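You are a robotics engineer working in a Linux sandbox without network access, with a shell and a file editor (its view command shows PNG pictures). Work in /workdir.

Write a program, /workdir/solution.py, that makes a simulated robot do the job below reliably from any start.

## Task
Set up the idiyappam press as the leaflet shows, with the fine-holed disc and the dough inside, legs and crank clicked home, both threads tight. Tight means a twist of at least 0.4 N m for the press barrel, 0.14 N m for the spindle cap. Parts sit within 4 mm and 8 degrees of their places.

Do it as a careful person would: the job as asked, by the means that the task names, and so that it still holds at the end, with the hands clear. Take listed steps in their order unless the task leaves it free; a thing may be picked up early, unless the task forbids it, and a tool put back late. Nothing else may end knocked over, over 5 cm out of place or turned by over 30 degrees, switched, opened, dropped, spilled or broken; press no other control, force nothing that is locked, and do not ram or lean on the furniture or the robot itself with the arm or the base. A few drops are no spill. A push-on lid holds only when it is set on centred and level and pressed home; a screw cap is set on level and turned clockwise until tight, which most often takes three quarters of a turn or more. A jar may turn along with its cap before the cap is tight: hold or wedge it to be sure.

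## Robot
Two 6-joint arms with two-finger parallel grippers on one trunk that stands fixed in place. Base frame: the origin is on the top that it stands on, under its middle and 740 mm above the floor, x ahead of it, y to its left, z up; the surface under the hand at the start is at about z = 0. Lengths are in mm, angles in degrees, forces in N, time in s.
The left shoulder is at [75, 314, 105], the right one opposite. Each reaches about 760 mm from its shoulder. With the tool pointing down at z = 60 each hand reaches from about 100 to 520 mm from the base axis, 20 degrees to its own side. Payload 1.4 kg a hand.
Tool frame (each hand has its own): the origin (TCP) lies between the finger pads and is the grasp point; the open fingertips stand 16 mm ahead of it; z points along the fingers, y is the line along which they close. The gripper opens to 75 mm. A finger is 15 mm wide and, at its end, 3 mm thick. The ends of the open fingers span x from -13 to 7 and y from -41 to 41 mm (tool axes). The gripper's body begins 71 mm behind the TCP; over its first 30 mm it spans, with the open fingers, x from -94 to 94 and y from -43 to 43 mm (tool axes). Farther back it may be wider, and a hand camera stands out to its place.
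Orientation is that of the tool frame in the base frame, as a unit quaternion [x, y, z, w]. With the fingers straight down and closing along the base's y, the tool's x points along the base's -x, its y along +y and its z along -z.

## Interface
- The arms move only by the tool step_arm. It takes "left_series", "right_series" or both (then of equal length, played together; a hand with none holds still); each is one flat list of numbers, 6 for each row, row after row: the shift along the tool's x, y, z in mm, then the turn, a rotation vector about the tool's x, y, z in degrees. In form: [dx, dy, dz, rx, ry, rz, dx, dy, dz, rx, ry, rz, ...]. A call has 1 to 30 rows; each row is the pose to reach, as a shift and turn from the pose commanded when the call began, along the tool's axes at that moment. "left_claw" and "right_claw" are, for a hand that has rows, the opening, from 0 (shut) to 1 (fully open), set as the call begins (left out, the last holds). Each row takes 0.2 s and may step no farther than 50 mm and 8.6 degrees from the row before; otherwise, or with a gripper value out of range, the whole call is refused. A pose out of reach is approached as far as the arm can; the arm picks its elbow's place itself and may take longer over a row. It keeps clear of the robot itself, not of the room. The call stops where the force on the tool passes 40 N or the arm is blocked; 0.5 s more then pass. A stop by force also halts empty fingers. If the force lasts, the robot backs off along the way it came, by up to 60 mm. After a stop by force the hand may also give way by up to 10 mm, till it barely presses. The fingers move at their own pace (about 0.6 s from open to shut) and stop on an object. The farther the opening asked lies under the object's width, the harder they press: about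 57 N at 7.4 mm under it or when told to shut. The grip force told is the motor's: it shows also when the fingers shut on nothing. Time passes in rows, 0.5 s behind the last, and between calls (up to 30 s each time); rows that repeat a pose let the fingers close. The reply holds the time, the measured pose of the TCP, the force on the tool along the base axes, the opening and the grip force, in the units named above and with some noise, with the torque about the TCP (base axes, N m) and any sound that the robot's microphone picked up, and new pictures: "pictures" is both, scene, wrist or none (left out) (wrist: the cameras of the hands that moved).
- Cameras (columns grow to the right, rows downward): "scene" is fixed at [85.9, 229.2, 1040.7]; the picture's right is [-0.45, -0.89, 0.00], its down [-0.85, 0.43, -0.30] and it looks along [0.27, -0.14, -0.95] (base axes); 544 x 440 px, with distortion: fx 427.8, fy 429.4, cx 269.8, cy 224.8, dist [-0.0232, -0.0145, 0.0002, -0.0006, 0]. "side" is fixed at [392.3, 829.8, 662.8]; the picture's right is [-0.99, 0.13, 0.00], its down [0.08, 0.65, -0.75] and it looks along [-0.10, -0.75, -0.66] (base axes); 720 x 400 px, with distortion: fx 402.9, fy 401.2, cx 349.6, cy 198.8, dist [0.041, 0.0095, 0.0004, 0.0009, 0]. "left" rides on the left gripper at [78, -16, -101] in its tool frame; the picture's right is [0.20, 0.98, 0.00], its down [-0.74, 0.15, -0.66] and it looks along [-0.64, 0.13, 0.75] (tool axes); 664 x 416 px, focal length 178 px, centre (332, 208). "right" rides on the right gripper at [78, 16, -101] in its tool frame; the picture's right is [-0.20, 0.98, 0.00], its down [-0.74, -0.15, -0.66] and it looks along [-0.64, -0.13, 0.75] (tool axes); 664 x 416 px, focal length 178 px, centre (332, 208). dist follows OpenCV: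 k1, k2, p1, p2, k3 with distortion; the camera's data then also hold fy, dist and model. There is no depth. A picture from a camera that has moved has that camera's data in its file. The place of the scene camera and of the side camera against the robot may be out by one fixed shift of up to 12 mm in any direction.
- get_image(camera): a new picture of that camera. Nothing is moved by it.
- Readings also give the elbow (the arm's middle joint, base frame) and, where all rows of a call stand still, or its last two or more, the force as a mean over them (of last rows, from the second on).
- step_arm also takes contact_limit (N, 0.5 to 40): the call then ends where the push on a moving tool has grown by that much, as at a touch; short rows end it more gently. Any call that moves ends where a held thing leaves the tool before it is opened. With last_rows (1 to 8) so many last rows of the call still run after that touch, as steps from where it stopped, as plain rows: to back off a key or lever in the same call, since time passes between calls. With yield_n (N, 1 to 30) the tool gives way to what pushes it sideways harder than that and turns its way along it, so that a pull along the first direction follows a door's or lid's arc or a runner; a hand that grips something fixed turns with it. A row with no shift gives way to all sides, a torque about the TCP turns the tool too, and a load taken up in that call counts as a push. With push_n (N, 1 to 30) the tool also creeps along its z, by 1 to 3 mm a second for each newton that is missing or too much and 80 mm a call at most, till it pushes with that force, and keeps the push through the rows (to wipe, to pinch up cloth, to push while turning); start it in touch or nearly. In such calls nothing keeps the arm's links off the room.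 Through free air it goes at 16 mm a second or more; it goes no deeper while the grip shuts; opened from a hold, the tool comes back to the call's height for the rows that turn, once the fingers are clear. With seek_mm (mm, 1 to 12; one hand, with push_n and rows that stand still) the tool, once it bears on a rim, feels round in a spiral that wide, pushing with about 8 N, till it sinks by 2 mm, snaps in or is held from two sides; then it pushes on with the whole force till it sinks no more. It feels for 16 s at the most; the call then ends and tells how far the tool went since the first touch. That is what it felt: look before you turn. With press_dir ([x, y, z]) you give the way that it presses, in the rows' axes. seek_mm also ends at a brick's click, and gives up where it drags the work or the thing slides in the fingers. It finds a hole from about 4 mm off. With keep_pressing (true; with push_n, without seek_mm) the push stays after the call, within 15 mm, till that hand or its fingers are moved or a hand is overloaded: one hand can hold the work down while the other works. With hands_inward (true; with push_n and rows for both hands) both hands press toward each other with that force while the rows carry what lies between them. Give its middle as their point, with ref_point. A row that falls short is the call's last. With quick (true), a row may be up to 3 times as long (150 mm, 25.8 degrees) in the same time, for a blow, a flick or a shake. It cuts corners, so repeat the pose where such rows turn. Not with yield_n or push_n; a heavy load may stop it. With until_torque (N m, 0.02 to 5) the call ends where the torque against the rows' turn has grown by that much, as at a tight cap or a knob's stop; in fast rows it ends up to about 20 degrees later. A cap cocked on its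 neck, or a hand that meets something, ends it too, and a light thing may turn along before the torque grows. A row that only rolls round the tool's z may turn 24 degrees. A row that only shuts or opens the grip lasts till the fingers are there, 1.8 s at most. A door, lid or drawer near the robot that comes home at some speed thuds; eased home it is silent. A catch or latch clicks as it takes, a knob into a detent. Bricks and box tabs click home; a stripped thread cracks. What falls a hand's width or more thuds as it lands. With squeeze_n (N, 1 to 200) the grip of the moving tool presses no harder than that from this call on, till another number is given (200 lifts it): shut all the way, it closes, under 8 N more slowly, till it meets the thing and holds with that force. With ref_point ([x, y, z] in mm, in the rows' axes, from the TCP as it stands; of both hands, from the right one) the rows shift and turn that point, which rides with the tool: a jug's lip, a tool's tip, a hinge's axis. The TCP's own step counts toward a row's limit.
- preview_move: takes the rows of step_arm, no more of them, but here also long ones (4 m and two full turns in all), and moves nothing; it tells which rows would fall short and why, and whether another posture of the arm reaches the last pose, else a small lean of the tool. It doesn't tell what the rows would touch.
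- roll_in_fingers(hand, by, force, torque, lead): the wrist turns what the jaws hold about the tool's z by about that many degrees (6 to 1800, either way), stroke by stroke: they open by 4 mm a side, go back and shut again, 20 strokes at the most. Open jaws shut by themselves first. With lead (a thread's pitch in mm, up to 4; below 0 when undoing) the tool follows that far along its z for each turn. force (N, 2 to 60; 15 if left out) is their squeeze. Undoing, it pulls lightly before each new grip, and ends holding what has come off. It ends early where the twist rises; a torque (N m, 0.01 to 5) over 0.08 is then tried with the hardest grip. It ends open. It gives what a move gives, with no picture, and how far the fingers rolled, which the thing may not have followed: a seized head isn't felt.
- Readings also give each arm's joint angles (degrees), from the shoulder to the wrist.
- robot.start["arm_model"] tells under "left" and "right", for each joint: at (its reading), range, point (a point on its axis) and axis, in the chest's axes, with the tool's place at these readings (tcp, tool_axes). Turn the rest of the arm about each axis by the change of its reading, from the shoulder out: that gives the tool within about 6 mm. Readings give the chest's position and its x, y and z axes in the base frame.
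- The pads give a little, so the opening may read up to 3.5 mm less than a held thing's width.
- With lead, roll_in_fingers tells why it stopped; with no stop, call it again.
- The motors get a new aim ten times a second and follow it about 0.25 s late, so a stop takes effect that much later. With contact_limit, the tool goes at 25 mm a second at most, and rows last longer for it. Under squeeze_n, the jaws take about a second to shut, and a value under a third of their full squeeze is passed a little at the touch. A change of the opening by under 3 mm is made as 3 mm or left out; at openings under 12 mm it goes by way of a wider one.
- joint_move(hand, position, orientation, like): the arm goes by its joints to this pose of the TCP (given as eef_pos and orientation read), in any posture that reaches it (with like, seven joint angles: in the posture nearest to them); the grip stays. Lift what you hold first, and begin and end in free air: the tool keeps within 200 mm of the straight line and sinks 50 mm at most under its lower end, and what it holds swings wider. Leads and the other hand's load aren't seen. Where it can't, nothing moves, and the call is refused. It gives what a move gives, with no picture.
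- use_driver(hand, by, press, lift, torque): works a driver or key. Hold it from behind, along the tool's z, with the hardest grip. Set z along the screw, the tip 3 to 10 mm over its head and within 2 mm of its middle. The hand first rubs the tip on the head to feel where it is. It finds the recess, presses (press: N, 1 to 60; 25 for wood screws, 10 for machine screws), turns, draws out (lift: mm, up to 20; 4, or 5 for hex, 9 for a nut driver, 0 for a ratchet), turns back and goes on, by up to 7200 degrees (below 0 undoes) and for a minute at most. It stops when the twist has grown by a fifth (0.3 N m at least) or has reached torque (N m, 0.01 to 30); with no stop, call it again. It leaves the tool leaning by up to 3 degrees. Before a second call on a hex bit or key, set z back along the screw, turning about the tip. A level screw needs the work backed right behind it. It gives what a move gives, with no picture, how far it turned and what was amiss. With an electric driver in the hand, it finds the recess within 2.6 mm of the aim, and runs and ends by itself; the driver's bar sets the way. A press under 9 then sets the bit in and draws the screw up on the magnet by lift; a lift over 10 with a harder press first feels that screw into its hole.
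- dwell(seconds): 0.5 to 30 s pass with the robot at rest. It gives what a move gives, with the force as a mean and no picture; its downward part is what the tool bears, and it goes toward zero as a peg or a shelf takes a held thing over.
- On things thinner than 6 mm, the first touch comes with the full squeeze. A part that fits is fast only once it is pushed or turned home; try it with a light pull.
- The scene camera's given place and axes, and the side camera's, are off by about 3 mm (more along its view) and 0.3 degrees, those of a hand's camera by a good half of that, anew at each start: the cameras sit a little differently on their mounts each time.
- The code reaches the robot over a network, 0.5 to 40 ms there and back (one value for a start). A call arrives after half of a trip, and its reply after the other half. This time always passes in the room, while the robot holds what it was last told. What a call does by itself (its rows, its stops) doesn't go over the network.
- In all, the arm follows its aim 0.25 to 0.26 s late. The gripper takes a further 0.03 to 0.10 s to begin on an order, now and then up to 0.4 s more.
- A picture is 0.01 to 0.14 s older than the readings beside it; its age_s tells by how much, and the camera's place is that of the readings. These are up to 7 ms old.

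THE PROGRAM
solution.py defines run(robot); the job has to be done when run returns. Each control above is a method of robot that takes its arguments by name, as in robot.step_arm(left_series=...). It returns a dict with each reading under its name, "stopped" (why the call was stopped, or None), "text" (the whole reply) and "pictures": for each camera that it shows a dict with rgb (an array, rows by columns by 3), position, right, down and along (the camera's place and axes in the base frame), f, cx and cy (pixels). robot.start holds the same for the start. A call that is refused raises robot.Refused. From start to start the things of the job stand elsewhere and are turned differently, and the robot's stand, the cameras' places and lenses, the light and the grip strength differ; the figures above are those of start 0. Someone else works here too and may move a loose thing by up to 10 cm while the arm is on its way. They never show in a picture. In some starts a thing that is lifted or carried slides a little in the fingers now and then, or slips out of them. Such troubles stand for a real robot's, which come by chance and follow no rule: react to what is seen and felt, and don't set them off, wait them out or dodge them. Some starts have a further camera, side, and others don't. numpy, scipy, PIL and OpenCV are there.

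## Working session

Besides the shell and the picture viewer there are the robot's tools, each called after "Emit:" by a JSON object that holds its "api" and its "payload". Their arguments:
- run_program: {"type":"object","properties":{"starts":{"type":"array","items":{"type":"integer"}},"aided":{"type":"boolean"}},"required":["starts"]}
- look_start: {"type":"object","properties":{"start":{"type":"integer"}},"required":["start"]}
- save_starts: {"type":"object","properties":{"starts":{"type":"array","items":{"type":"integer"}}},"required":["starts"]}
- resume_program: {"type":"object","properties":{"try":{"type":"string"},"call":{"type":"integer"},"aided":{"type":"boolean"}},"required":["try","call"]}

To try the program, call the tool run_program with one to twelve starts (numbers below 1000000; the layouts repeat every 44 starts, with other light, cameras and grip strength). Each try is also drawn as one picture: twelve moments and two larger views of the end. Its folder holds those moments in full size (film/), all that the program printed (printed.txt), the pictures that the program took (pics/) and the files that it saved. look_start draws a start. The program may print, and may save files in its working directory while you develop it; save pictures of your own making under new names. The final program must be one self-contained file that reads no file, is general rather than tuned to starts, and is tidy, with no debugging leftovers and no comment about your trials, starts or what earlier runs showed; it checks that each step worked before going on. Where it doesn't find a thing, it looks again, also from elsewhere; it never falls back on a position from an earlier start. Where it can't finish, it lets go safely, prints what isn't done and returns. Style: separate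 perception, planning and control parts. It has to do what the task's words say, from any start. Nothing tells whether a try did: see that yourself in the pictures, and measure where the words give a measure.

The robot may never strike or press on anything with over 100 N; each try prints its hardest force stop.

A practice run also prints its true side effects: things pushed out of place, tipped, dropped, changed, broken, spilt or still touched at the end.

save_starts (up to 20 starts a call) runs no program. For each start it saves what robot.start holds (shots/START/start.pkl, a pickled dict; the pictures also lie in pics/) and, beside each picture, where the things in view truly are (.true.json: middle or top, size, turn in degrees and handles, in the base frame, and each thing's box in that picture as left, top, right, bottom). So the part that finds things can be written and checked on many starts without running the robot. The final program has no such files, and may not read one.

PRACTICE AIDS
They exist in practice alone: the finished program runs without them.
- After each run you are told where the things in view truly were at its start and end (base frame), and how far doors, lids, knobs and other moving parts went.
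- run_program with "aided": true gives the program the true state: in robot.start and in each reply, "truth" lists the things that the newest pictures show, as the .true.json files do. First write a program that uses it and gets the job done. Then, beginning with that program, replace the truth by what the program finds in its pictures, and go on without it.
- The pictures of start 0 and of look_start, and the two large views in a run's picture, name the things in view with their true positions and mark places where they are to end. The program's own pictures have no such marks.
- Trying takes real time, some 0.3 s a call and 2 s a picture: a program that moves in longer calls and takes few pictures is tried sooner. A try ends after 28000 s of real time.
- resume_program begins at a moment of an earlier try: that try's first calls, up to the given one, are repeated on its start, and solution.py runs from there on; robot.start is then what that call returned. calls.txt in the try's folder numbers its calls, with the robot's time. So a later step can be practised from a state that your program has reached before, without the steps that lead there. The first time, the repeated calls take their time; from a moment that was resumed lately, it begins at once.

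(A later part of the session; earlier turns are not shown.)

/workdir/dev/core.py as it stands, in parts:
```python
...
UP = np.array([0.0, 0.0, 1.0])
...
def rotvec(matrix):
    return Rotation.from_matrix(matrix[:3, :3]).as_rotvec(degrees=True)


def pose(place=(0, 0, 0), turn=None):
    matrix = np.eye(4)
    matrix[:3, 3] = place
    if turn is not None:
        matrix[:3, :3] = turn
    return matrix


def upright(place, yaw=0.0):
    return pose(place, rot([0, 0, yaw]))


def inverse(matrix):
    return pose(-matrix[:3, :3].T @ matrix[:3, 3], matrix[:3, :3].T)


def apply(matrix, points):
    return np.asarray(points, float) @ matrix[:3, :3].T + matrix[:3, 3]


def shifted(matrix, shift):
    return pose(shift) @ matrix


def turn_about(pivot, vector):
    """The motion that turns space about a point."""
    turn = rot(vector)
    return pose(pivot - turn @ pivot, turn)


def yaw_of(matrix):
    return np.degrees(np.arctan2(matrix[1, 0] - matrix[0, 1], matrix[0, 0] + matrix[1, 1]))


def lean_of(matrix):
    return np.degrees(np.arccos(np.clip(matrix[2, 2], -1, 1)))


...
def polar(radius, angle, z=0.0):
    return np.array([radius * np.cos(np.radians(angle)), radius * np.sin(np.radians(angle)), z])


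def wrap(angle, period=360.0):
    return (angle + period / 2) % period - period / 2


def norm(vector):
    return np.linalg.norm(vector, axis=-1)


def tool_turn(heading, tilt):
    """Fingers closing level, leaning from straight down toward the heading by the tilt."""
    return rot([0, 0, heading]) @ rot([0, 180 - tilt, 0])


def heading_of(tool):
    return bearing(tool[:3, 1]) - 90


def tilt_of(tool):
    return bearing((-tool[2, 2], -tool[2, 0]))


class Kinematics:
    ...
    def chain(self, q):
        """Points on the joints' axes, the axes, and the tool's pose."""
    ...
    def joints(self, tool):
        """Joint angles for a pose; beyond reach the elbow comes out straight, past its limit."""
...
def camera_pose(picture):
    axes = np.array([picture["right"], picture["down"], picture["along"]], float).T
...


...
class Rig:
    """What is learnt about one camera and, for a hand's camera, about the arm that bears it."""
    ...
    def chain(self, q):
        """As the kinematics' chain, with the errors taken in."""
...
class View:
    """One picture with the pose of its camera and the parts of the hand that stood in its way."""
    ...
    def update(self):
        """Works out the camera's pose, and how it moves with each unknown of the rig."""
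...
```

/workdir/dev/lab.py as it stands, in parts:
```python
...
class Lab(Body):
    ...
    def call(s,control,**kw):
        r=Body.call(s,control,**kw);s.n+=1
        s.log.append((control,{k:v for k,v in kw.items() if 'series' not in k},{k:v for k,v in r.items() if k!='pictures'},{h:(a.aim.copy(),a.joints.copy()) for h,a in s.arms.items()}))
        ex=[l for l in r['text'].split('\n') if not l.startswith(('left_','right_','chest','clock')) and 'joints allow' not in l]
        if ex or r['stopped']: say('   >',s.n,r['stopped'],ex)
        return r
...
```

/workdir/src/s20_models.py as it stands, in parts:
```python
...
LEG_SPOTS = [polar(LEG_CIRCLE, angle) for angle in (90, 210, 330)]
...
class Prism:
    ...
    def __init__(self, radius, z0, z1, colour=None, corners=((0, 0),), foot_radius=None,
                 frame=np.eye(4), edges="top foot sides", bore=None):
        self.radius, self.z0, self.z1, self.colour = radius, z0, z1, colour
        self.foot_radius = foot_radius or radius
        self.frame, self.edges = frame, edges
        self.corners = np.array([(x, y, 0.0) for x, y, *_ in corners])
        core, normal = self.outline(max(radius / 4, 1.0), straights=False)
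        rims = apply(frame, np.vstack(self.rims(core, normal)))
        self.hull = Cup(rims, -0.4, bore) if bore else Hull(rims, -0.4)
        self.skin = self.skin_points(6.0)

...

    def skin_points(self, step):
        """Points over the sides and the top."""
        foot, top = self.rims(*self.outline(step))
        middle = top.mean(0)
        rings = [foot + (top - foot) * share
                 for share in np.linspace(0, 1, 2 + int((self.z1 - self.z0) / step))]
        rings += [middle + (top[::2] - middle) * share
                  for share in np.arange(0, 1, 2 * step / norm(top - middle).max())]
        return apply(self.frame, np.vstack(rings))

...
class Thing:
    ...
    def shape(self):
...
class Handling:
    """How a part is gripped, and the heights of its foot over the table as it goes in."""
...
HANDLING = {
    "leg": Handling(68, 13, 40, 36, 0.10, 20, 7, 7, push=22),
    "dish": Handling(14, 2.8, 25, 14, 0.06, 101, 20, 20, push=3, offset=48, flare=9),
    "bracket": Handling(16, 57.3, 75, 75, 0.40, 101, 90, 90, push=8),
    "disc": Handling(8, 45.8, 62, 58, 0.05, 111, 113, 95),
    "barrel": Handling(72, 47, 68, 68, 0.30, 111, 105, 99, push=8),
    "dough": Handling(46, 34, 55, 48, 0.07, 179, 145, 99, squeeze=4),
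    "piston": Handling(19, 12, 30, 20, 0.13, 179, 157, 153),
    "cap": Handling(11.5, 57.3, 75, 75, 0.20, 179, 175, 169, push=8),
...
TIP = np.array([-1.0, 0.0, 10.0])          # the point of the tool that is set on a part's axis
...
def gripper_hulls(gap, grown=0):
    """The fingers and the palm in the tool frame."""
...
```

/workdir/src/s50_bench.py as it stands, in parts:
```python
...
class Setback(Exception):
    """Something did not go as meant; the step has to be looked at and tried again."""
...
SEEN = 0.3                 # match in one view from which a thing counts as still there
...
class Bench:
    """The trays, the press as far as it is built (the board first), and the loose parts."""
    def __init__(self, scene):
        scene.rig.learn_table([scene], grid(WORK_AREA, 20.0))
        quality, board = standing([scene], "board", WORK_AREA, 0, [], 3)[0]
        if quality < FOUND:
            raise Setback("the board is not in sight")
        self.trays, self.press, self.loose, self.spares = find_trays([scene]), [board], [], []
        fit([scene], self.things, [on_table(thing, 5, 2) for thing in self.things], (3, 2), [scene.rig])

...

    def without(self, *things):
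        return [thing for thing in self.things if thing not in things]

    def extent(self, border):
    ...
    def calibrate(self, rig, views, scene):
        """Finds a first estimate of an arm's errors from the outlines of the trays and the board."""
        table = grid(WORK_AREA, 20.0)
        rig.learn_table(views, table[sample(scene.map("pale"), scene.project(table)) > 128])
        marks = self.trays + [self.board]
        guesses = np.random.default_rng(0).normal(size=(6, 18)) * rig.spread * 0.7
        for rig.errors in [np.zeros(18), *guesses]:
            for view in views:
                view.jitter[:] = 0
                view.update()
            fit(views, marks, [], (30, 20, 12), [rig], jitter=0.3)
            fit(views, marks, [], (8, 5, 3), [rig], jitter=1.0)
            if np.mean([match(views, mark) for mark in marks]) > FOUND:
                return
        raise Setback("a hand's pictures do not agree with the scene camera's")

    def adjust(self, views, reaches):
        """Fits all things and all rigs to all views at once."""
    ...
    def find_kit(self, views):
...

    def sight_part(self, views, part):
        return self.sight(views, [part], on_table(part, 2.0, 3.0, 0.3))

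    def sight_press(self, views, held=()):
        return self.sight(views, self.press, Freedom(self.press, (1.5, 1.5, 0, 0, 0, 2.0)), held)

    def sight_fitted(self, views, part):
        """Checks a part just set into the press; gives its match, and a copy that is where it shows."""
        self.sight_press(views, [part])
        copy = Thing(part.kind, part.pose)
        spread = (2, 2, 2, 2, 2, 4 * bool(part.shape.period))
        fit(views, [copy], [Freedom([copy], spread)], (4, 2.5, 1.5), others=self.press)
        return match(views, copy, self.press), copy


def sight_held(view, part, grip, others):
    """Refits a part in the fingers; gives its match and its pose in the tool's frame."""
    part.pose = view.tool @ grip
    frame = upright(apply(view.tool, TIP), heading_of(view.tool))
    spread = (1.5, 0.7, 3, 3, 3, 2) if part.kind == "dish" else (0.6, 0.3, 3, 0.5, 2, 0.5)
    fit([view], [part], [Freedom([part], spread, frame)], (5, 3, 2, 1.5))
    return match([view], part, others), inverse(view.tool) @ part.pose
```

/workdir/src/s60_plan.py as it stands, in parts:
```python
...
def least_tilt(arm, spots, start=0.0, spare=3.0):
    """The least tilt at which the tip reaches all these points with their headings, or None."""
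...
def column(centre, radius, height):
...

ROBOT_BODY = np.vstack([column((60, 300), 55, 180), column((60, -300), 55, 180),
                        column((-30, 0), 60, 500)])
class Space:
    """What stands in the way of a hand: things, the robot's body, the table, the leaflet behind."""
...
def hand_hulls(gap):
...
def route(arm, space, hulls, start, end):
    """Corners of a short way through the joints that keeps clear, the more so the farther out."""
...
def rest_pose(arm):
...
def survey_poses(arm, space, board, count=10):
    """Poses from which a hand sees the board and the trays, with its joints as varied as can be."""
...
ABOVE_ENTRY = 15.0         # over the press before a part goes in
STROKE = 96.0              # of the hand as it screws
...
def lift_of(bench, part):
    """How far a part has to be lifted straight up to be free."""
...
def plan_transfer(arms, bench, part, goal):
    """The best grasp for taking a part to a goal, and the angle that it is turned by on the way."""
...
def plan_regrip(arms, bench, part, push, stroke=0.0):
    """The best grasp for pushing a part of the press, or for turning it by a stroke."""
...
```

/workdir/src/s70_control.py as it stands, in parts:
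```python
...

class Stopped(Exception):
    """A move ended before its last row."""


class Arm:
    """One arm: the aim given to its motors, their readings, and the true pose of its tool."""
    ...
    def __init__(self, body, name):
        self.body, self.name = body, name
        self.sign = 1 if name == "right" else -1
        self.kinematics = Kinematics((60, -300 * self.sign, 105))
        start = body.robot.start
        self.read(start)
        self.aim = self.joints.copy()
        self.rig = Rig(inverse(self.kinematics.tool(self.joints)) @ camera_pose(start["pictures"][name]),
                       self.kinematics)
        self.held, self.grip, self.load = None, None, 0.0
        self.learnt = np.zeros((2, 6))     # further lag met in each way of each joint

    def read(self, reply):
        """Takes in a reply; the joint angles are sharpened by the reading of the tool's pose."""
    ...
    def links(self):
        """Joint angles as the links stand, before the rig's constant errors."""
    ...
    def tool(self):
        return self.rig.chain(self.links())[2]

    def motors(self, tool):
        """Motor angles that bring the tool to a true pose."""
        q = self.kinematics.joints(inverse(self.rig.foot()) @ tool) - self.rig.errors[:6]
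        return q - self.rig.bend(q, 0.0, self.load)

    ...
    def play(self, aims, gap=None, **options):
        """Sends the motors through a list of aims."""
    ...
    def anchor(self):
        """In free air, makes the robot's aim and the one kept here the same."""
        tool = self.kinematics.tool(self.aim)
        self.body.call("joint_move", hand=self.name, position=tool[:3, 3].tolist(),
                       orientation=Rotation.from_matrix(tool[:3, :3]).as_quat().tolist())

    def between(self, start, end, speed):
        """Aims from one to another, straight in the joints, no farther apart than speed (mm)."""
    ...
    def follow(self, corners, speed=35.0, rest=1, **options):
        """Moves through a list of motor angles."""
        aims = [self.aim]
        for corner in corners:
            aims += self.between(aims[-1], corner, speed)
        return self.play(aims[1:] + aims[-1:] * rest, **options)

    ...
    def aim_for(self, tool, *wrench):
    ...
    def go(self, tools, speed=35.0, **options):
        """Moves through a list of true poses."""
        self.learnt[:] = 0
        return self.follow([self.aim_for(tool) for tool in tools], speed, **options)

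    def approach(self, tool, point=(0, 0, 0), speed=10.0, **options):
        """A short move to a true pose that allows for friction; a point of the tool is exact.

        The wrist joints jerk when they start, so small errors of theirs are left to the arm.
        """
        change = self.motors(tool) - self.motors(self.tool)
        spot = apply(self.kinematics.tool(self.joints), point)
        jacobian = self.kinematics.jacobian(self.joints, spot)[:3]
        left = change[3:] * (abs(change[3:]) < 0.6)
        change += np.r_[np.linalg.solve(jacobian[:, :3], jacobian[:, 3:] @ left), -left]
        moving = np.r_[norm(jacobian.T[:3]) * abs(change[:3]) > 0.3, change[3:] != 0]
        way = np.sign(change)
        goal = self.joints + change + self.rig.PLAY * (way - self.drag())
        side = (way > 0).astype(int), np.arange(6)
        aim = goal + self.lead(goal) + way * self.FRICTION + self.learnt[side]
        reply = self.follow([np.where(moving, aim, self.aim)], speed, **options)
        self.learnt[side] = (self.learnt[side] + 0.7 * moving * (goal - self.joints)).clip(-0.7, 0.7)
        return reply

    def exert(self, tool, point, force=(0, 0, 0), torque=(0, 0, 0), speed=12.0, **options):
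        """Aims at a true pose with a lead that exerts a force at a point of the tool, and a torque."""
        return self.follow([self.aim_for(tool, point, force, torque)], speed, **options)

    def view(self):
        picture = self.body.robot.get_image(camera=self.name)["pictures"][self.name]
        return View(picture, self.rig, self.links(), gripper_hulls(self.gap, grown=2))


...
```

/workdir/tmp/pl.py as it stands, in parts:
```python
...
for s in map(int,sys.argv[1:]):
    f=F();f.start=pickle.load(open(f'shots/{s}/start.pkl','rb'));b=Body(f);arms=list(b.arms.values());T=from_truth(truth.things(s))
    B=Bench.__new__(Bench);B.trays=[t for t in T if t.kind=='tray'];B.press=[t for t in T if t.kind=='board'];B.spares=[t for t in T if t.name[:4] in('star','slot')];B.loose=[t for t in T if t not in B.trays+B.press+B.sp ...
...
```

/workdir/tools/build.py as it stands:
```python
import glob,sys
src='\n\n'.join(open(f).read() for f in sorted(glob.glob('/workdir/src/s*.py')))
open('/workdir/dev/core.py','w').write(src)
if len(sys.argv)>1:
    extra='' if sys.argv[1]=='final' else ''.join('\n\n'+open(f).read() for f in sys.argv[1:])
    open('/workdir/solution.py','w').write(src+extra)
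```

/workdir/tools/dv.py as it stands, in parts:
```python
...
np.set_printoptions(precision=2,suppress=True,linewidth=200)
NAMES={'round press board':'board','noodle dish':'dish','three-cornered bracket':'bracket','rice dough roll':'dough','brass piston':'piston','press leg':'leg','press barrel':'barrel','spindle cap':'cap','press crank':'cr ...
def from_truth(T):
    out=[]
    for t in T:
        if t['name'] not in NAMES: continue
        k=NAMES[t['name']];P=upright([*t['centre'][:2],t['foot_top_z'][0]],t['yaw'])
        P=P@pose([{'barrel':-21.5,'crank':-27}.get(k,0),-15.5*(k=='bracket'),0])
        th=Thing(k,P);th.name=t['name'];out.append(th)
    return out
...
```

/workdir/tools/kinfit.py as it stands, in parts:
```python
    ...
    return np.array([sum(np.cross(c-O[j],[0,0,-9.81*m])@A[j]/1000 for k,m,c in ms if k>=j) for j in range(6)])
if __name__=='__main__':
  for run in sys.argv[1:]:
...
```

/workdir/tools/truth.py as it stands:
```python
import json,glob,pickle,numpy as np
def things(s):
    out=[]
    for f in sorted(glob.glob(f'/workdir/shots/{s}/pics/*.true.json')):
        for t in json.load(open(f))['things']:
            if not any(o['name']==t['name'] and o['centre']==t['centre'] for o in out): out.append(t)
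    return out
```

```bash
cd /workdir; grep -B3 -A1 "robot's body" runs/007_start0/out.txt | cut -c1-220 | head -60; python - <<'E'
import pickle,sys,glob
sys.path.insert(0,'tools');sys.path.insert(0,'dev')
from dv import *
L=pickle.load(open('runs/007_start0/log.pkl','rb'))
L=L[0] if isinstance(L,tuple) else L
print(type(L),type(L[0]),len(L))
for c in L:
    s=str(c)
    if "robot's body" in s:
        d=[x for x in (c.values() if isinstance(c,dict) else c) if isinstance(x,dict) and 'text' in x]
        d=d[0] if d else c
        print(d['right_eef_pos'],d['right_orientation'],d['right_joint angles'],d['left_eef_pos'],d['left_joint angles'])
E
```

```text
tilt 5 0
   > 6 None ["right hand out of reach, approached as far as the arm can: row 1 (row 1: the arm would meet the robot's body; short by 4.0 mm and 0.0 degrees)"]
30 [ 1.18  0.86 36.88] [-0.2   0.67  1.16 -1.63  0.17  0.19] [ 1.7 -0.1  2.2] [0.03 0.05 0.04]
   > 7 None ["right hand out of reach, approached as far as the arm can: row 1 (row 1: the arm would meet the robot's body; short by 6.0 mm and 0.0 degrees)"]
24 [ 1.49  0.74 36.78] [-0.21  1.22  2.21 -3.14  0.19  0.18] [-0.7  0.   1.1] [0.04 0.07 0.01]
   > 8 None ["right hand out of reach, approached as far as the arm can: row 1 (row 1: the arm would meet the robot's body; short by 4.0 mm and 0.0 degrees)"]
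20 [ 1.49  0.75 36.72] [-0.22  1.6   2.9  -4.22  0.19  0.17] [-0.2  0.2  1.6] [0.05 0.06 0.03]
   > 9 None ["right hand out of reach, approached as far as the arm can: row 1 (row 1: the arm would meet the robot's body; short by 3.0 mm and 0.0 degrees)"]
17 [ 1.44  0.76 36.7 ] [-0.22  1.89  3.42 -5.06  0.18  0.17] [-0.5  0.   2.1] [-0.03  0.02  0.06]
   > 10 None ["right hand out of reach, approached as far as the arm can: row 2 (row 2: the arm would meet the robot's body; short by 3.0 mm and 0.0 degrees)"]
14 [ 1.32  0.88 36.56] [-0.23  2.23  3.88 -5.87  0.18  0.17] [-0.7  0.6  1.3] [0.02 0.07 0.02]
   > 11 None ["right hand out of reach, approached as far as the arm can: row 1 (row 1: the arm would meet the robot's body; short by 3.0 mm and 0.0 degrees)"]
11 [ 1.32  0.88 36.56] [-0.23  2.57  4.39 -6.71  0.18  0.16] [-1.   0.6  1.8] [0.03 0.07 0.05]
   > 12 None ["right hand out of reach, approached as far as the arm can: row 3 (row 3: the arm would meet the robot's body; short by 3.0 mm and 0.0 degrees)"]
8 [ 1.25  0.88 36.55] [-0.23  2.92  4.88 -7.56  0.17  0.16] [ 0.8 -0.4  1.3] [0.06 0.05 0.03]
   > 13 None ["right hand out of reach, approached as far as the arm can: row 1 (row 1: the arm would meet the robot's body; short by 4.0 mm and 0.0 degrees)"]
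4 [ 1.24  0.89 36.49] [-0.23  3.39  5.52 -8.68  0.17  0.16] [0.1 0.4 2.1] [0.03 0.02 0.04]
   > 14 None ["right hand out of reach, approached as far as the arm can: row 1 (row 1: the arm would meet the robot's body; short by 4.0 mm and 0.0 degrees)"]
0 [ 1.24  0.96 36.48] [-0.25  3.91  6.15 -9.84  0.18  0.15] [-0.4  0.7  1.8] [0.05 0.07 0.01]
   > 15 None ["right hand out of reach, approached as far as the arm can: row 1 (row 1: the arm would meet the robot's body; short by 4.0 mm and 0.0 degrees)"]
-4 [ 1.24  0.97 36.48] [ -0.25   4.44   6.78 -11.     0.18   0.15] [0.2 0.5 2.5] [0.03 0.05 0.02]
   > 16 None ["right hand out of reach, approached as far as the arm can: row 1 (row 1: the arm would meet the robot's body; short by 4.0 mm and 0.0 degrees)"]
-8 [ 1.16  0.97 36.41] [ -0.25   5.     7.38 -12.17   0.17   0.15] [-0.3  0.2  1.8] [0.03 0.05 0.03]
   > 17 None ["right hand out of reach, approached as far as the arm can: row 1 (row 1: the arm would meet the robot's body; short by 4.0 mm and 0.0 degrees)"]
-12 [ 1.16  0.98 36.41] [ -0.25   5.58   7.98 -13.36   0.17   0.14] [-0.2  0.1  2.1] [0.05 0.01 0.  ]
   > 18 None ["right hand out of reach, approached as far as the arm can: row 1 (row 1: the arm would meet the robot's body; short by 4.0 mm and 0.0 degrees)"]
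-16 [ 1.16  0.98 36.41] [ -0.25   6.2    8.57 -14.56   0.17   0.14] [0.  0.  0.3] [0.03 0.04 0.03]
   > 19 None ["right hand out of reach, approached as far as the arm can: row 1 (row 1: the arm would meet the robot's body; short by 4.0 mm and 0.0 degrees)"]
-20 [ 0.93  0.83 36.33] [ -0.22   6.83   9.13 -15.78   0.14   0.16] [ 0.1 -0.1  1.3] [0.02 0.04 0.04]
   > 20 None ["right hand out of reach, approached as far as the arm can: row 1 (row 1: the arm would meet the robot's body; short by 5.0 mm and 0.0 degrees)"]
-25 [ 0.93  0.83 36.33] [ -0.22   7.67   9.83 -17.32   0.14   0.15] [-0.5  0.2  1.5] [ 0.03  0.05 -0.01]
   > 21 None ["right hand out of reach, approached as far as the arm can: row 1 (row 1: the arm would meet the robot's body; short by 5.0 mm and 0.0 degrees)"]
(0, 5, 0) [ 0.49  0.25 36.33] [  0.97   6.95  10.42 -17.17   0.23   1.35] [-0.1  0.3  0.7] [0.   0.03 0.04]
   > 22 None ["right hand out of reach, approached as far as the arm can: row 1 (row 1: the arm would meet the robot's body; short by 5.0 mm and 0.0 degrees)"]
(0, 10, 0) [ 0.45  0.28 36.25] [  2.2    6.2   10.99 -17.03   0.31   2.57] [ 0.9 -1.3  1.6] [0.02 0.04 0.  ]
   > 23 None ["right hand out of reach, approached as far as the arm can: row 1 (row 1: the arm would meet the robot's body; short by 5.0 mm and 0.0 degrees)"]
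(0, 15, 0) [ 0.38  0.29 36.24] [  3.48   5.51  11.52 -16.87   0.4    3.84] [-0.2  0.1  1.6] [0.04 0.04 0.03]
<class 'list'> <class 'tuple'> 78
[198.1, -406.2, 37.0] [0.316, 0.947, -0.034, 0.053] [-36.0, -15.6, 0.0, 137.5, 51.1, 91.9, 0.8] [254.5, 416.1, 194.2] [-30.7, -13.1, 0.0, 99.5, 77.3, 90.1, -0.4]
[198.4, -406.3, 36.9] [0.316, 0.947, -0.034, 0.054] [-36.0, -15.6, 0.0, 137.5, 51.0, 91.9, 0.8] [254.5, 416.1, 194.2] [-30.7, -13.1, 0.0, 99.5, 77.3, 90.1, -0.4]
[198.4, -406.3, 36.8] [0.316, 0.947, -0.034, 0.054] [-36.0, -15.6, 0.0, 137.5, 51.0, 91.9, 0.8] [254.5, 416.1, 194.2] [-30.7, -13.1, 0.0, 99.5, 77.3, 90.1, -0.4]
[198.4, -406.3, 36.8] [0.316, 0.947, -0.034, 0.053] [-36.0, -15.6, 0.0, 137.5, 51.0, 91.9, 0.8] [254.5, 416.1, 194.2] [-30.7, -13.1, 0.0, 99.5, 77.3, 90.1, -0.3]
[198.3, -406.2, 36.7] [0.316, 0.947, -0.034, 0.053] [-36.0, -15.6, 0.0, 137.6, 51.0, 91.9, 0.8] [254.5, 416.1, 194.3] [-30.6, -13.1, 0.0, 99.5, 77.3, 90.1, -0.3]
[198.3, -406.2, 36.7] [0.316, 0.947, -0.034, 0.053] [-36.0, -15.6, 0.0, 137.6, 51.0, 91.9, 0.8] [254.6, 416.0, 194.3] [-30.6, -13.1, 0.0, 99.5, 77.3, 90.1, -0.3]
[198.2, -406.2, 36.7] [0.316, 0.947, -0.034, 0.053] [-36.0, -15.6, 0.0, 137.6, 51.0, 91.9, 0.8] [254.6, 416.0, 194.3] [-30.6, -13.1, 0.0, 99.5, 77.3, 90.1, -0.3]
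[198.2, -406.2, 36.6] [0.316, 0.947, -0.034, 0.053] [-36.0, -15.6, 0.0, 137.6, 51.0, 91.9, 0.8] [254.6, 416.0, 194.3] [-30.6, -13.1, 0.0, 99.5, 77.3, 90.1, -0.3]
[198.2, -406.1, 36.6] [0.316, 0.947, -0.034, 0.053] [-36.0, -15.6, 0.0, 137.6, 51.0, 91.9, 0.8] [254.6, 416.0, 194.3] [-30.6, -13.1, 0.0, 99.5, 77.3, 90.1, -0.3]
[198.2, -406.1, 36.6] [0.316, 0.947, -0.034, 0.053] [-36.0, -15.6, 0.0, 137.6, 51.0, 91.9, 0.8] [254.6, 416.0, 194.4] [-30.6, -13.1, 0.0, 99.5, 77.3, 90.1, -0.3]
[198.1, -406.1, 36.5] [0.316, 0.947, -0.034, 0.053] [-36.0, -15.6, 0.0, 137.6, 51.0, 91.9, 0.8] [254.6, 415.9, 194.4] [-30.6, -13.1, 0.0, 99.5, 77.3, 90.1, -0.3]
[198.1, -406.1, 36.5] [0.316, 0.947, -0.034, 0.053] [-36.0, -15.6, 0.0, 137.6, 51.0, 91.9, 0.8] [254.6, 415.9, 194.4] [-30.6, -13.1, 0.0, 99.5, 77.3, 90.1, -0.3]
[198.1, -406.1, 36.5] [0.316, 0.947, -0.034, 0.053] [-36.0, -15.6, 0.0, 137.6, 51.0, 91.9, 0.8] [254.6, 415.9, 194.4] [-30.6, -13.1, 0.0, 99.5, 77.3, 90.1, -0.3]
[197.8, -406.3, 36.4] [0.316, 0.947, -0.034, 0.053] [-36.0, -15.6, 0.0, 137.6, 51.0, 91.9, 0.8] [254.6, 415.9, 194.4] [-30.6, -13.1, 0.0, 99.5, 77.3, 90.1, -0.3]
[197.8, -406.3, 36.4] [0.316, 0.947, -0.034, 0.053] [-36.0, -15.6, 0.0, 137.6, 51.0, 91.9, 0.8] [254.6, 415.9, 194.4] [-30.6, -13.1, 0.0, 99.5, 77.3, 90.1, -0.3]
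[197.8, -406.3, 36.4] [0.316, 0.947, -0.034, 0.053] [-36.0, -15.6, 0.0, 137.6, 51.0, 91.9, 0.8] [254.6, 415.9, 194.5] [-30.6, -13.1, 0.0, 99.5, 77.3, 90.1, -0.3]
[197.8, -406.3, 36.3] [0.316, 0.947, -0.034, 0.052] [-36.0, -15.6, 0.0, 137.6, 51.0, 91.9, 0.8] [254.6, 415.8, 194.5] [-30.6, -13.1, 0.0, 99.5, 77.3, 90.1, -0.3]
[197.7, -406.3, 36.3] [0.316, 0.947, -0.034, 0.052] [-36.0, -15.6, 0.0, 137.6, 51.0, 91.9, 0.8] [254.6, 415.8, 194.5] [-30.6, -13.1, 0.0, 99.5, 77.3, 90.1, -0.3]
```

```bash
cd /workdir; python - <<'E'
import re
def sub(f,a,b,n=1):
    s=open(f).read();assert s.count(a)>=1,(f,a);open(f,'w').write(s.replace(a,b) if n==0 else s.replace(a,b,n))
sub('src/s60_plan.py','column((60, 300), 55, 180), column((60, -300), 55, 180)','column((60, 300), 66, 180), column((60, -300), 66, 180)')
sub('src/s20_models.py','Handling(19, 12, 30, 20, 0.13, 179, 157, 153)','Handling(19, 12, 30, 20, 0.13, 179, 164, 153)')
f='src/s70_control.py'
sub(f,'''class Stopped(Exception):
    """A move ended before its last row."""''','''class Stopped(Setback):
    """A move was refused, or ended before its last row."""''')
sub(f,'''        self.held, self.grip, self.load = None, None, 0.0
        self.learnt = np.zeros((2, 6))     # further lag met in each way of each joint
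''','''        self.held, self.grip = None, None  # the part in the fingers, and its pose in the tool's frame
        self.adrift = True                 # whether the robot's aim may differ from the one kept here
        self.squeeze = 200.0
        self.trim = np.zeros(6)            # joint errors that the last picture showed
        self.learnt = np.zeros((2, 6))     # further lag met in each way of each joint

    @property
    def load(self):
        return HANDLING[self.held.kind].mass if self.held else 0.0
''')
sub(f,'''        return self.rig.chain(self.links())[2]
''','''        return self.rig.chain(self.links() + self.trim)[2]
''')
sub(f,'''- self.rig.errors[:6]
        return q - self.rig.bend''','''- self.rig.errors[:6] - self.trim
        return q - self.rig.bend''')
sub(f,'''                self.aim = self.joints.copy()
                raise Stopped(reply["stopped"] or "out of reach")
        return reply
''','''                self.aim, self.adrift = self.joints.copy(), True
                raise Stopped(reply["stopped"] or "a pose was out of reach")

    def set_fingers(self, gap, squeeze=200.0):
        options = {"squeeze_n": squeeze} if squeeze != self.squeeze else {}
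        self.squeeze = squeeze
        self.play([self.aim] * (9 if squeeze < 60 else 5), gap, **options)
''')
sub(f,'''as_quat().tolist())
''','''as_quat().tolist())
        self.adrift = False
''')
sub(f,'        return self.play(aims[1:]','        self.play(aims[1:]')
sub(f,'        return self.follow([self.aim_for(tool) for','        self.follow([self.aim_for(tool) for')
sub(f,'        reply = self.follow([np.where','        self.follow([np.where')
sub(f,'''.clip(-0.7, 0.7)
        return reply
''','''.clip(-0.7, 0.7)
''')
sub(f,'def approach(self, tool, point=(0, 0, 0), speed=10.0, **options):','def approach(self, tool, point=TIP, speed=10.0, **options):')
s=open(f).read();i=s.index('    def exert(');
s=s[:i]+'''    def press(self, tools, force, speed=12.0, **options):
        """Moves through true poses with a lead that presses down at the tip."""
        self.follow([self.aim_for(tool, TIP, -force * UP) for tool in tools], speed, **options)

    def view(self):
        """A new picture of the hand's camera; fitting it goes on to correct the arm's trim."""
        view = View(self.body.picture(self.name), self.rig, self.links(), gripper_hulls(self.gap, grown=2))
        view.jitter = self.trim = self.trim.copy()
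        view.update()
        return view


class Body:
    """The robot: both arms, the scene camera and the microphone."""

    def __init__(self, robot):
        self.robot, self.heard = robot, ""
        self.arms = [Arm(self, name) for name in ("left", "right")]
        self.scene_rig = Rig(camera_pose(robot.start["pictures"]["scene"]))

    def call(self, control, **arguments):
        try:
            reply = getattr(self.robot, control)(**arguments)
        except self.robot.Refused as refusal:
            raise Stopped(f"the robot refused a move: {refusal}") from None
        for arm in self.arms:
            arm.read(reply)
        self.heard += str(reply.get("heard") or "")
        return reply

    def picture(self, camera):
        return self.robot.get_image(camera=camera)["pictures"][camera]

    def scene(self):
        return View(self.picture("scene"), self.scene_rig)
'''
open(f,'w').write(s)
E
cat > src/s80_job.py <<'E'
# ======================================================================================
# The job
# ======================================================================================

HOSTS = {"leg": "board", "dish": "board", "bracket": "board", "disc": "bracket", "barrel": "bracket",
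         "dough": "barrel", "piston": "barrel", "cap": "barrel", "crank": "cap"}
THREADS = {"barrel": dict(twist=0.55, push=17.0), "cap": dict(twist=0.28, push=8.0)}
CLICKING = ("leg", "crank")
ATTEMPTS = 5
HOPS = [polar(radius, angle) for radius, angle in ((0, 0), (0, 0), (1.5, 0), (1.5, 180), (1.5, 90), (1.5, 270))]


class Job:
    """Builds the press step by step, and checks each step."""

    def __init__(self, robot):
        self.body = Body(robot)
        self.arms, self.bench, self.out = self.body.arms, None, None

    # ---- getting about ----

    def space(self, arm):
        if self.bench is None:
            return Space([], 480, 125)
        return Space(self.bench.without(arm.held), self.bench.extent(0)[1, 0])

    def travel(self, arm, tool, gap=None):
        """Takes a hand through free air to a pose; the other one makes way first."""
        if self.out not in (None, arm):
            self.park()
        self.out = arm
        arm.trim, arm.learnt[:] = np.zeros(6), 0
        hulls = hand_hulls(max(arm.gap, gap or 0))
        if arm.held:
            hulls += Thing(arm.held.kind, arm.grip).hulls()
        corners = route(arm, self.space(arm), hulls, arm.aim, arm.aim_for(tool))
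        arm.follow(corners, 28 if arm.held else 45, rest=2, gap=gap)

    def park(self):
        if self.out:
            self.travel(self.out, rest_pose(self.out))
            self.out = None

    def rise(self, arm, height, speed=15.0):
        """Lifts a hand straight up, leaning it further where it would not reach otherwise."""
        tools, tool = [], arm.tool
        for lift in np.linspace(0, height, 2 + int(height / 15))[1:]:
            point = apply(tool, TIP) + lift * UP
            tilt = least_tilt(arm, [(point, heading_of(tool))], tilt_of(tool), 1.0)
            if tilt is not None:
                lean = polar(tilt_of(tool) - tilt, heading_of(tool) + 90)
                tools.append(turn_about(point, lean) @ shifted(tool, lift * UP))
        arm.go(tools, speed)

    # ---- looking over the table ----

    def survey(self):
        for arm in self.arms:
            arm.aim = arm.motors(shifted(arm.tool, 15 * UP))
            arm.anchor()
            self.travel(arm, rest_pose(arm))
        self.out = None
        scene = self.body.scene()
        bench, views = Bench(scene), []
        for arm in self.arms:
            taken = []
            for tool in survey_poses(arm, self.space(arm), bench.board.place):
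                self.travel(arm, tool)
                taken.append(arm.view())
            self.park()
            bench.calibrate(arm.rig, taken, scene)
            views += taken
        bench.adjust([scene, *views], (4, 3, 2))
        bench.find_kit(views)
        bench.adjust([scene, *views], (3, 2, 1.5))
        self.bench = bench

    # ---- taking a part ----

    def take(self, grasp, part):
        arm, how = grasp.arm, HANDLING[part.kind]
        lift = lift_of(self.bench, part)
        self.travel(arm, grasp.tool(part.place + lift * UP), how.opening)
        for height in (*np.arange(lift, 30, -15), 22, 10, 4, 0):
            if height != lift:
                arm.approach(grasp.tool(part.place + height * UP))
            if height in (lift, 10) and self.bench.sight_part([arm.view()], part) < SEEN:
                raise Setback(f"the {part.kind} is not where it was")
        arm.set_fingers(0, how.squeeze)
        self.check_gap(arm, part)
        grip = inverse(arm.tool) @ part.pose
        if not how.offset:
            grip[1, 3] -= apply(grip, how.height * UP)[1]
        arm.held, arm.grip = part, grip
        self.rise(arm, lift)
        self.check_gap(arm, part)

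    @staticmethod
    def check_gap(arm, part):
        width = HANDLING[part.kind].width
        if abs(arm.gap - width) > (1.6 if width < 5 else 5.0):
            raise Setback(f"the fingers do not hold the {part.kind}")

    def let_go(self, arm, gap):
        arm.press([arm.tool], 0.0)
        if arm.held:
            arm.held.pose = arm.tool @ arm.grip
        arm.held = None
        arm.set_fingers(gap, arm.squeeze)

    # ---- setting it in ----

    def goal(self, kind, spot):
        """The pose that a part is to have in the press."""
        board = self.bench.board
        place = self.bench.fitted(HOSTS[kind]).place + board.pose[:3, :3] @ spot
        return upright((*place[:2], HANDLING[kind].home), yaw_of(board.pose) + 13 * (kind == "barrel"))

    def aim_in(self, arm, spot, heading, height):
        """The tool's pose that has the held part upright over its goal, its foot at a height."""
        goal = self.goal(arm.held.kind, spot)
        yaw = yaw_of(tool_turn(heading, tilt_of(arm.tool)) @ arm.grip[:3, :3])
        if arm.held.kind == "bracket":
            yaw += wrap(yaw_of(goal) - yaw, 120)
        return upright((*goal[:2, 3], height), yaw) @ inverse(arm.grip)

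    def sight_both(self, arm):
        """Refits the held part and the press in one picture."""
        self.check_gap(arm, arm.held)
        view = arm.view()
        quality, grip = sight_held(view, arm.held, arm.grip, [])
        if quality < SEEN:
            raise Setback(f"the {arm.held.kind} does not show in the fingers")
        arm.grip = grip
        if self.bench.sight_press([view], [arm.held]) < SEEN:
            raise Setback("the press is not where it was")

    def set_in(self, arm, spot, heading):
        kind = arm.held.kind
        how = HANDLING[kind]
        top = how.entry + ABOVE_ENTRY
        self.body.heard = ""

        def tool(height):
            return self.aim_in(arm, spot, heading, height)

        def foot():
            return (arm.tool @ arm.grip)[2, 3]

        self.travel(arm, tool(top))
        for hop in HOPS:
            self.sight_both(arm)
            for height in (10, 7, 5, 3.5):
                arm.approach(shifted(tool(how.entry + height), hop), arm.grip[:3, 3])
                if height == 7:
                    self.sight_both(arm)
            for height in np.linspace(how.entry + 3.5, how.let_go, 2 + int((how.entry + 3.5 - how.let_go) / 7))[1:]:
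                arm.approach(shifted(tool(height), hop), arm.grip[:3, 3])
                if foot() > height + 6:
                    break
            else:
                if how.push:
                    for force in (3, min(how.push, 8)):
                        arm.press([tool(max(foot() - 2, how.let_go))], force, rest=2)
                if foot() < how.let_go + (5 if kind in CLICKING else 3):
                    break
            self.rise(arm, top - foot())
        else:
            raise Setback(f"the {kind} does not go in")
        if kind in CLICKING:
            self.click(arm, tool(how.home), how.push)
        part = arm.held
        self.let_go(arm, how.parting)
        self.rise(arm, max(how.entry + ABOVE_ENTRY - how.let_go, 25))
        goal = self.goal(kind, spot)
        part.pose = upright((*goal[:2, 3], how.let_go if kind in THREADS else how.home), yaw_of(part.pose))
        self.confirm(arm, part)

    def click(self, arm, tool, most):
        for force in np.arange(10, most + 7, 3):
            if "snap" in self.body.heard:
                return
            arm.press([tool], force, rest=2)
        if "snap" not in self.body.heard:
            raise Setback(f"the {arm.held.kind} does not click home")

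    def confirm(self, arm, part):
        quality, seen = self.bench.sight_fitted([arm.view()], part)
        if norm((seen.place - part.place)[:2]) > 3 and quality > SEEN:
            part.pose = upright((*seen.place[:2], part.place[2]), yaw_of(seen.pose))
            raise Setback(f"the {part.kind} sits off its place")
        if quality > SEEN:
            part.pose = upright((*seen.place[:2], part.place[2]), yaw_of(seen.pose))
        self.bench.loose.remove(part)
        self.bench.press.append(part)

    def fit_part(self, kind, spot):
        part = min((thing for thing in self.bench.loose if thing.kind == kind), key=lambda thing: thing.place[0])
        grasp, turn = plan_transfer(self.arms, self.bench, part, self.goal(kind, spot))
        self.take(grasp, part)
        self.set_in(grasp.arm, spot, grasp.heading + turn)

    # ---- screwing ----

    def screw(self, kind):
        part, how, thread = self.bench.fitted(kind), HANDLING[kind], THREADS[kind]
        grasp = plan_regrip(self.arms, self.bench, part, thread["push"], STROKE)
        arm = grasp.arm
        self.travel(arm, grasp.tool(part.place + 25 * UP), how.opening)
        if self.bench.sight_press([arm.view()]) < SEEN:
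            raise Setback("the press is not where it was")
        arm.approach(grasp.tool(part.place + 12 * UP))
        turned, free, twist = 0.0, [0.12], 0.0
        while turned < 1700:
            for height in (4, 1, 0):
                arm.approach(grasp.tool(part.place + height * UP))
            arm.set_fingers(0)
            self.check_gap(arm, part)
            angle, start = 0.0, heading_of(arm.tool)
            while angle < STROKE + 10 * (twist > 0.13) and twist < thread["twist"]:
                step = 2.0 if twist > 0.13 else 8.0 if turned + angle > 850 else 24.0
                push = thread["push"] if twist > 0.13 else 4.5
                foot = np.r_[part.place[:2], apply(arm.tool, TIP)[2] - how.height]
                arm.press([grasp.tool(foot, -a) for a in np.arange(angle + step, angle, -8)[::-1]], push, 24.0, rest=2)
                angle += step
                twist = arm.torque[2] - np.median(free)
                if twist < 0.13:
                    free.append(arm.torque[2])
            self.let_go(arm, how.opening)
            made = wrap(start - heading_of(arm.tool))
            turned += made
            part.pose = upright((*part.place[:2], max(how.let_go - turned / 180, how.home)), yaw_of(part.pose) - made)
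            if twist >= thread["twist"]:
                break
            arm.go([grasp.tool(part.place + 6 * UP, -a) for a in np.linspace(angle, 0, 7)])
        else:
            raise Setback(f"the {kind} does not get tight")
        self.rise(arm, 25)
        view = arm.view()
        self.bench.sight_press([view])
        self.bench.sight_part([view], part)

    def steps(self):
        spots = sorted(LEG_SPOTS, key=lambda spot: -apply(self.bench.board.pose, spot)[0])
        for kind, spot in [("leg", spot) for spot in spots] + [(kind, np.zeros(3)) for kind in list(HOSTS)[1:]]:
            yield f"set in the {kind}", functools.partial(self.fit_part, kind, spot)
            if kind in THREADS:
                yield f"screw the {kind} tight", functools.partial(self.screw, kind)

    def work(self, first=0):
        if self.bench is None:
            self.survey()
        for number, (name, step) in list(enumerate(self.steps()))[first:]:
            self.begin(number, name)
            step()
        self.park()

    def begin(self, number, name):
        pass


def run(robot):
    Job(robot).work()
E
python - <<'E'
def sub(f,a,b,n=1):
    s=open(f).read();assert s.count(a)>=1,(f,a);open(f,'w').write(s.replace(a,b) if n==0 else s.replace(a,b,n))
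f='/workdir/src/s50_bench.py'
sub(f,'''        self.trays, self.press''','''        board.pose = upright(board.place, wrap(yaw_of(board.pose) + 90, 120) - 90)
        self.trays, self.press''')
sub(f,'''    def without(self''','''    def fitted(self, kind):
        return next(thing for thing in self.press if thing.kind == kind)

    def without(self''')
E
cat > dev/wrap.py <<'E'
# ---------------- development wrapper (never part of the final file) ----------------
import os, pickle, time, traceback, sys, json
np.set_printoptions(precision=1, suppress=True, linewidth=220)
NAMES={'round press board':'board','noodle dish':'dish','three-cornered bracket':'bracket','rice dough roll':'dough','brass piston':'piston','press leg':'leg','press barrel':'barrel','spindle cap':'cap','press crank':'crank','dark tray':'tray','fine-holed disc':'disc','slotted disc':'disc','star-holed disc':'disc'}
class D: n=0;truth=[];job=None;depth=0;clock=0;views=0;rec=None
def say(*a):
    with open('out.txt','a') as f: print(f'{D.n:4d}','  '*D.depth,*[round(float(x),2) if isinstance(x,(float,np.floating)) else x for x in a],file=f)
def true_place(t):
    k=NAMES[t['name']];P=upright([*t['centre'][:2],t['foot_top_z'][0]],t['yaw'])
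    return (P@pose([{'barrel':-21.5,'crank':-27}.get(k,0),-15.5*(k=='bracket'),0]))[:3,3]
def vs(th):
    c=[t for t in D.truth if NAMES.get(t['name'])==th.kind]
    if not c: return f'{th.kind}@{th.place}'
    t=min(c,key=lambda t:norm(true_place(t)-th.place))
    return f"{th.kind}@{th.place} err{th.place-true_place(t)} yaw{wrap(yaw_of(th.pose)-t['yaw'],th.shape.period or 1e-3):.1f} tilt {lean_of(th.pose):.1f}/{t.get('tilt')}"
class Proxy:
    def __init__(s,robot): s._r=robot;s.start=robot.start;s.Refused=robot.Refused
    def __getattr__(s,name):
        def f(**kw):
            D.n+=1
            try: r=getattr(s._r,name)(**kw)
            except s.Refused as e: say('REFUSED',name,e);raise
            if r.get('truth') and name=='get_image': D.truth=r['truth']
            D.clock=r.get('clock',D.clock)
            ex=[l for l in r['text'].split('\n') if not l.startswith(('left_','right_','chest','clock')) and 'joints allow' not in l]
            if name!='get_image' and ex: say('>',ex)
            pickle.dump((D.n,name,kw,{k:v for k,v in r.items() if k not in('pictures','text')}),D.rec);D.rec.flush()
            return r
        return f
def hook(cls,name,before=None,after=None,nest=False):
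    g=getattr(cls,name) if cls else globals()[name]
    def f(*a,**k):
        if before: before(*a,**k)
        D.depth+=nest
        try: r=g(*a,**k)
        finally: D.depth-=nest
        if after: after(r,*a,**k)
        return r
    setattr(cls,name,f) if cls else globals().__setitem__(name,f)
def snap(f,extra=None):
    j=D.job;r=j.body.robot;j.body.robot=None
    pickle.dump((D.n,j,extra),open(f,'wb'));j.body.robot=r
def saved_view(v,arm):
    j=D.job;os.makedirs('views',exist_ok=True)
    things=[(t.kind,t.pose) for t in j.bench.things] if j.bench else []
    pickle.dump(dict(n=D.n,arm=arm.name,links=arm.links(),trim=arm.trim,gap=arm.gap,mount=arm.rig.mount,errors=arm.rig.errors,tints=arm.rig.table_tints,things=things,press=[t in j.bench.press for t in j.bench.things] if j.bench else [],held=(j.bench.things.index(arm.held),arm.grip) if arm.held else None,truth=D.truth,f=v.focal,c=v.centre,dist=v.dist),open(f'views/{D.n}.pkl','wb'))
hook(Arm,'view',after=saved_view)
hook(Arm,'approach',after=lambda r,a,T,p=TIP,*x,**k:say('approach z',apply(T,p)[2],'miss',apply(a.tool,p)-apply(T,p),rotvec(a.tool[:3,:3]@T[:3,:3].T),'F',a.force,'gap',a.gap))
hook(Arm,'press',after=lambda r,a,T,F,*x,**k:say('press',F,'hd',heading_of(T[-1]),'lag',wrap(heading_of(a.tool)-heading_of(T[-1])),'miss',apply(a.tool,TIP)-apply(T[-1],TIP),'z',(a.tool@a.grip)[2,3] if a.held else apply(a.tool,TIP)[2],'F',a.force,'M',a.torque[2],'gap',a.gap))
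hook(Arm,'set_fingers',after=lambda r,a,g,*x,**k:say('fingers',g,'->',a.gap))
hook(Job,'travel',after=lambda r,j,a,T,*x,**k:say('travel',a.name,apply(T,TIP),round(heading_of(T)),round(tilt_of(T)),'gap',a.gap))
hook(Bench,'sight_part',after=lambda r,b,v,p:say('sight_part',r,vs(p),'trim',v[-1].jitter*10))
hook(Bench,'sight_press',after=lambda r,b,v,*x:say('sight_press',r,vs(b.board),'|',vs(b.press[-1]),'trim',v[-1].jitter*10))
hook(Bench,'sight_fitted',after=lambda r,b,v,p:say('sight_fitted',r[0],vs(r[1]),'off',r[1].place-p.place))
hook(None,'sight_held',after=lambda r,v,p,g,*x:say('sight_held',r[0],vs(p),'moved',(v.tool@r[1]-v.tool@g)[:3,3],rotvec(r[1][:3,:3]@g[:3,:3].T)))
hook(Job,'survey',after=lambda r,j:[say('found',vs(t)) for t in j.bench.things]+[say(a.name,a.rig.errors) for a in j.arms]+[say('cpu',time.process_time())])
hook(Job,'begin',before=lambda j,n,name:(say('=== STEP',n,name,'clock',D.clock,'cpu',time.process_time()),snap(f'step{n}.pkl')))
_init=Setback.__init__
def _setback(s,*a): Exception.__init__(s,*a);say('!!! SETBACK',*a)
Setback.__init__=_setback
def run(robot):
    D.rec=open('rec.pkl','wb');p=Proxy(robot);first=0
    sys.modules['__main__'].__dict__.update({k:v for k,v in globals().items() if isinstance(v,type)})
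    import types;m=types.ModuleType(Job.__module__);m.__dict__.update(globals());sys.modules[Job.__module__]=m
    if os.path.exists('/workdir/dev/resume.json') and 'scene' not in robot.start.get('pictures',{}):
        d,first=json.load(open('/workdir/dev/resume.json'))
        D.n,D.job,_=pickle.load(open(f'/workdir/runs/{d}/step{first}.pkl','rb'));D.job.body.robot=p
    else: D.job=Job(p)
    try: D.job.work(first);say('END clock',D.clock,'cpu',time.process_time())
    except Exception as e:
        say(traceback.format_exc());print('FAILED',D.n,repr(e));snap('fail.pkl')
E
python tools/build.py dev/wrap.py; python -c "import solution"; sed -i 's/b.arms.values()/b.arms/' tmp/pl.py; export OMP_NUM_THREADS=1; python tmp/pl.py 0 4 6
```

```text
0 [360.  74.] leg l7/-15/0 leg l4/0/-0 leg l4/0/-0 dis l4/-15/-75 bra l4/-45/4 dis l16/0/0 bar r28/15/3 (l22) dou l25/15/0 piston NONE cap r28/0/0 (l25) cra l37/0/-15 (l34) 7
4 [297. 121.] leg l7/0/0 leg l4/0/0 leg l4/0/0 dis l4/15/30 bra l4/45/-10 dis l4/0/0 bar l16/0/-7 (l16) dou l22/15/-0 piston NONE cap l31/15/-0 (l19) cra l31/15/-10 (l34) 7
6 [271. 129.] leg l4/0/-0 leg l4/-15/0 leg l4/0/-0 dis l4/15/30 bra l4/-45/5 dis l7/0/-0 bar l13/15/-3 (l16) dou l22/15/0 piston NONE cap r28/0/0 (l19) cra l31/30/-5 (l34) 7
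```

```bash
cd /workdir; cat > tools/ed.py <<'E'
def sub(f,a,b,n=1):
    f='/workdir/'+f
    s=open(f).read();assert s.count(a)>=1,(f,a);open(f,'w').write(s.replace(a,b) if n==0 else s.replace(a,b,n))
def cut(f,a,b,new):
    """replace from the start of a to the start of b (b None: to the end)"""
    f='/workdir/'+f
    s=open(f).read();i=s.index(a);j=len(s) if b is None else s.index(b,i+1);open(f,'w').write(s[:i]+new+s[j:])
E
python - <<'E'
import sys;sys.path.insert(0,'tools')
from ed import *
f='src/s20_models.py'
sub(f,'self.skin = self.skin_points(6.0)','self.skin = self.skin_points(6.0, bore)')
sub(f,'def skin_points(self, step):','def skin_points(self, step, bore):')
sub(f,'''        rings += [middle + (top[::2] - middle) * share
                  for share in np.arange(0, 1, 2 * step / norm(top - middle).max())]
''','''        shares = [bore / self.radius] if bore else np.arange(0, 1, 2 * step / norm(top - middle).max())
        rings += [middle + (top[::2] - middle) * share for share in shares]
''')
E
python tools/build.py dev/wrap.py; export OMP_NUM_THREADS=1; python tmp/pl.py 0 4 6
```

```text
0 [360.  74.] leg l7/-15/0 leg l4/0/-0 leg l4/0/-0 dis l4/-15/-75 bra l4/-45/4 dis l16/0/0 bar r28/15/3 (l22) dou l25/15/0 pis l25/0/15 cap r28/0/0 (l25) cra l37/0/-15 (l34) 6
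4 [297. 121.] leg l7/0/0 leg l4/0/0 leg l4/0/0 dis l4/15/30 bra l4/45/-10 dis l4/0/0 bar l16/0/-7 (l16) dou l22/15/-0 pis l16/0/15 cap l31/15/-0 (l19) cra l31/15/-10 (l34) 5
6 [271. 129.] leg l4/0/-0 leg l4/-15/0 leg l4/0/-0 dis l4/15/30 bra l4/-45/5 dis l7/0/-0 bar l13/15/-3 (l16) dou l22/15/0 pis l16/0/15 cap r28/0/0 (l19) cra l31/30/-5 (l34) 5
```

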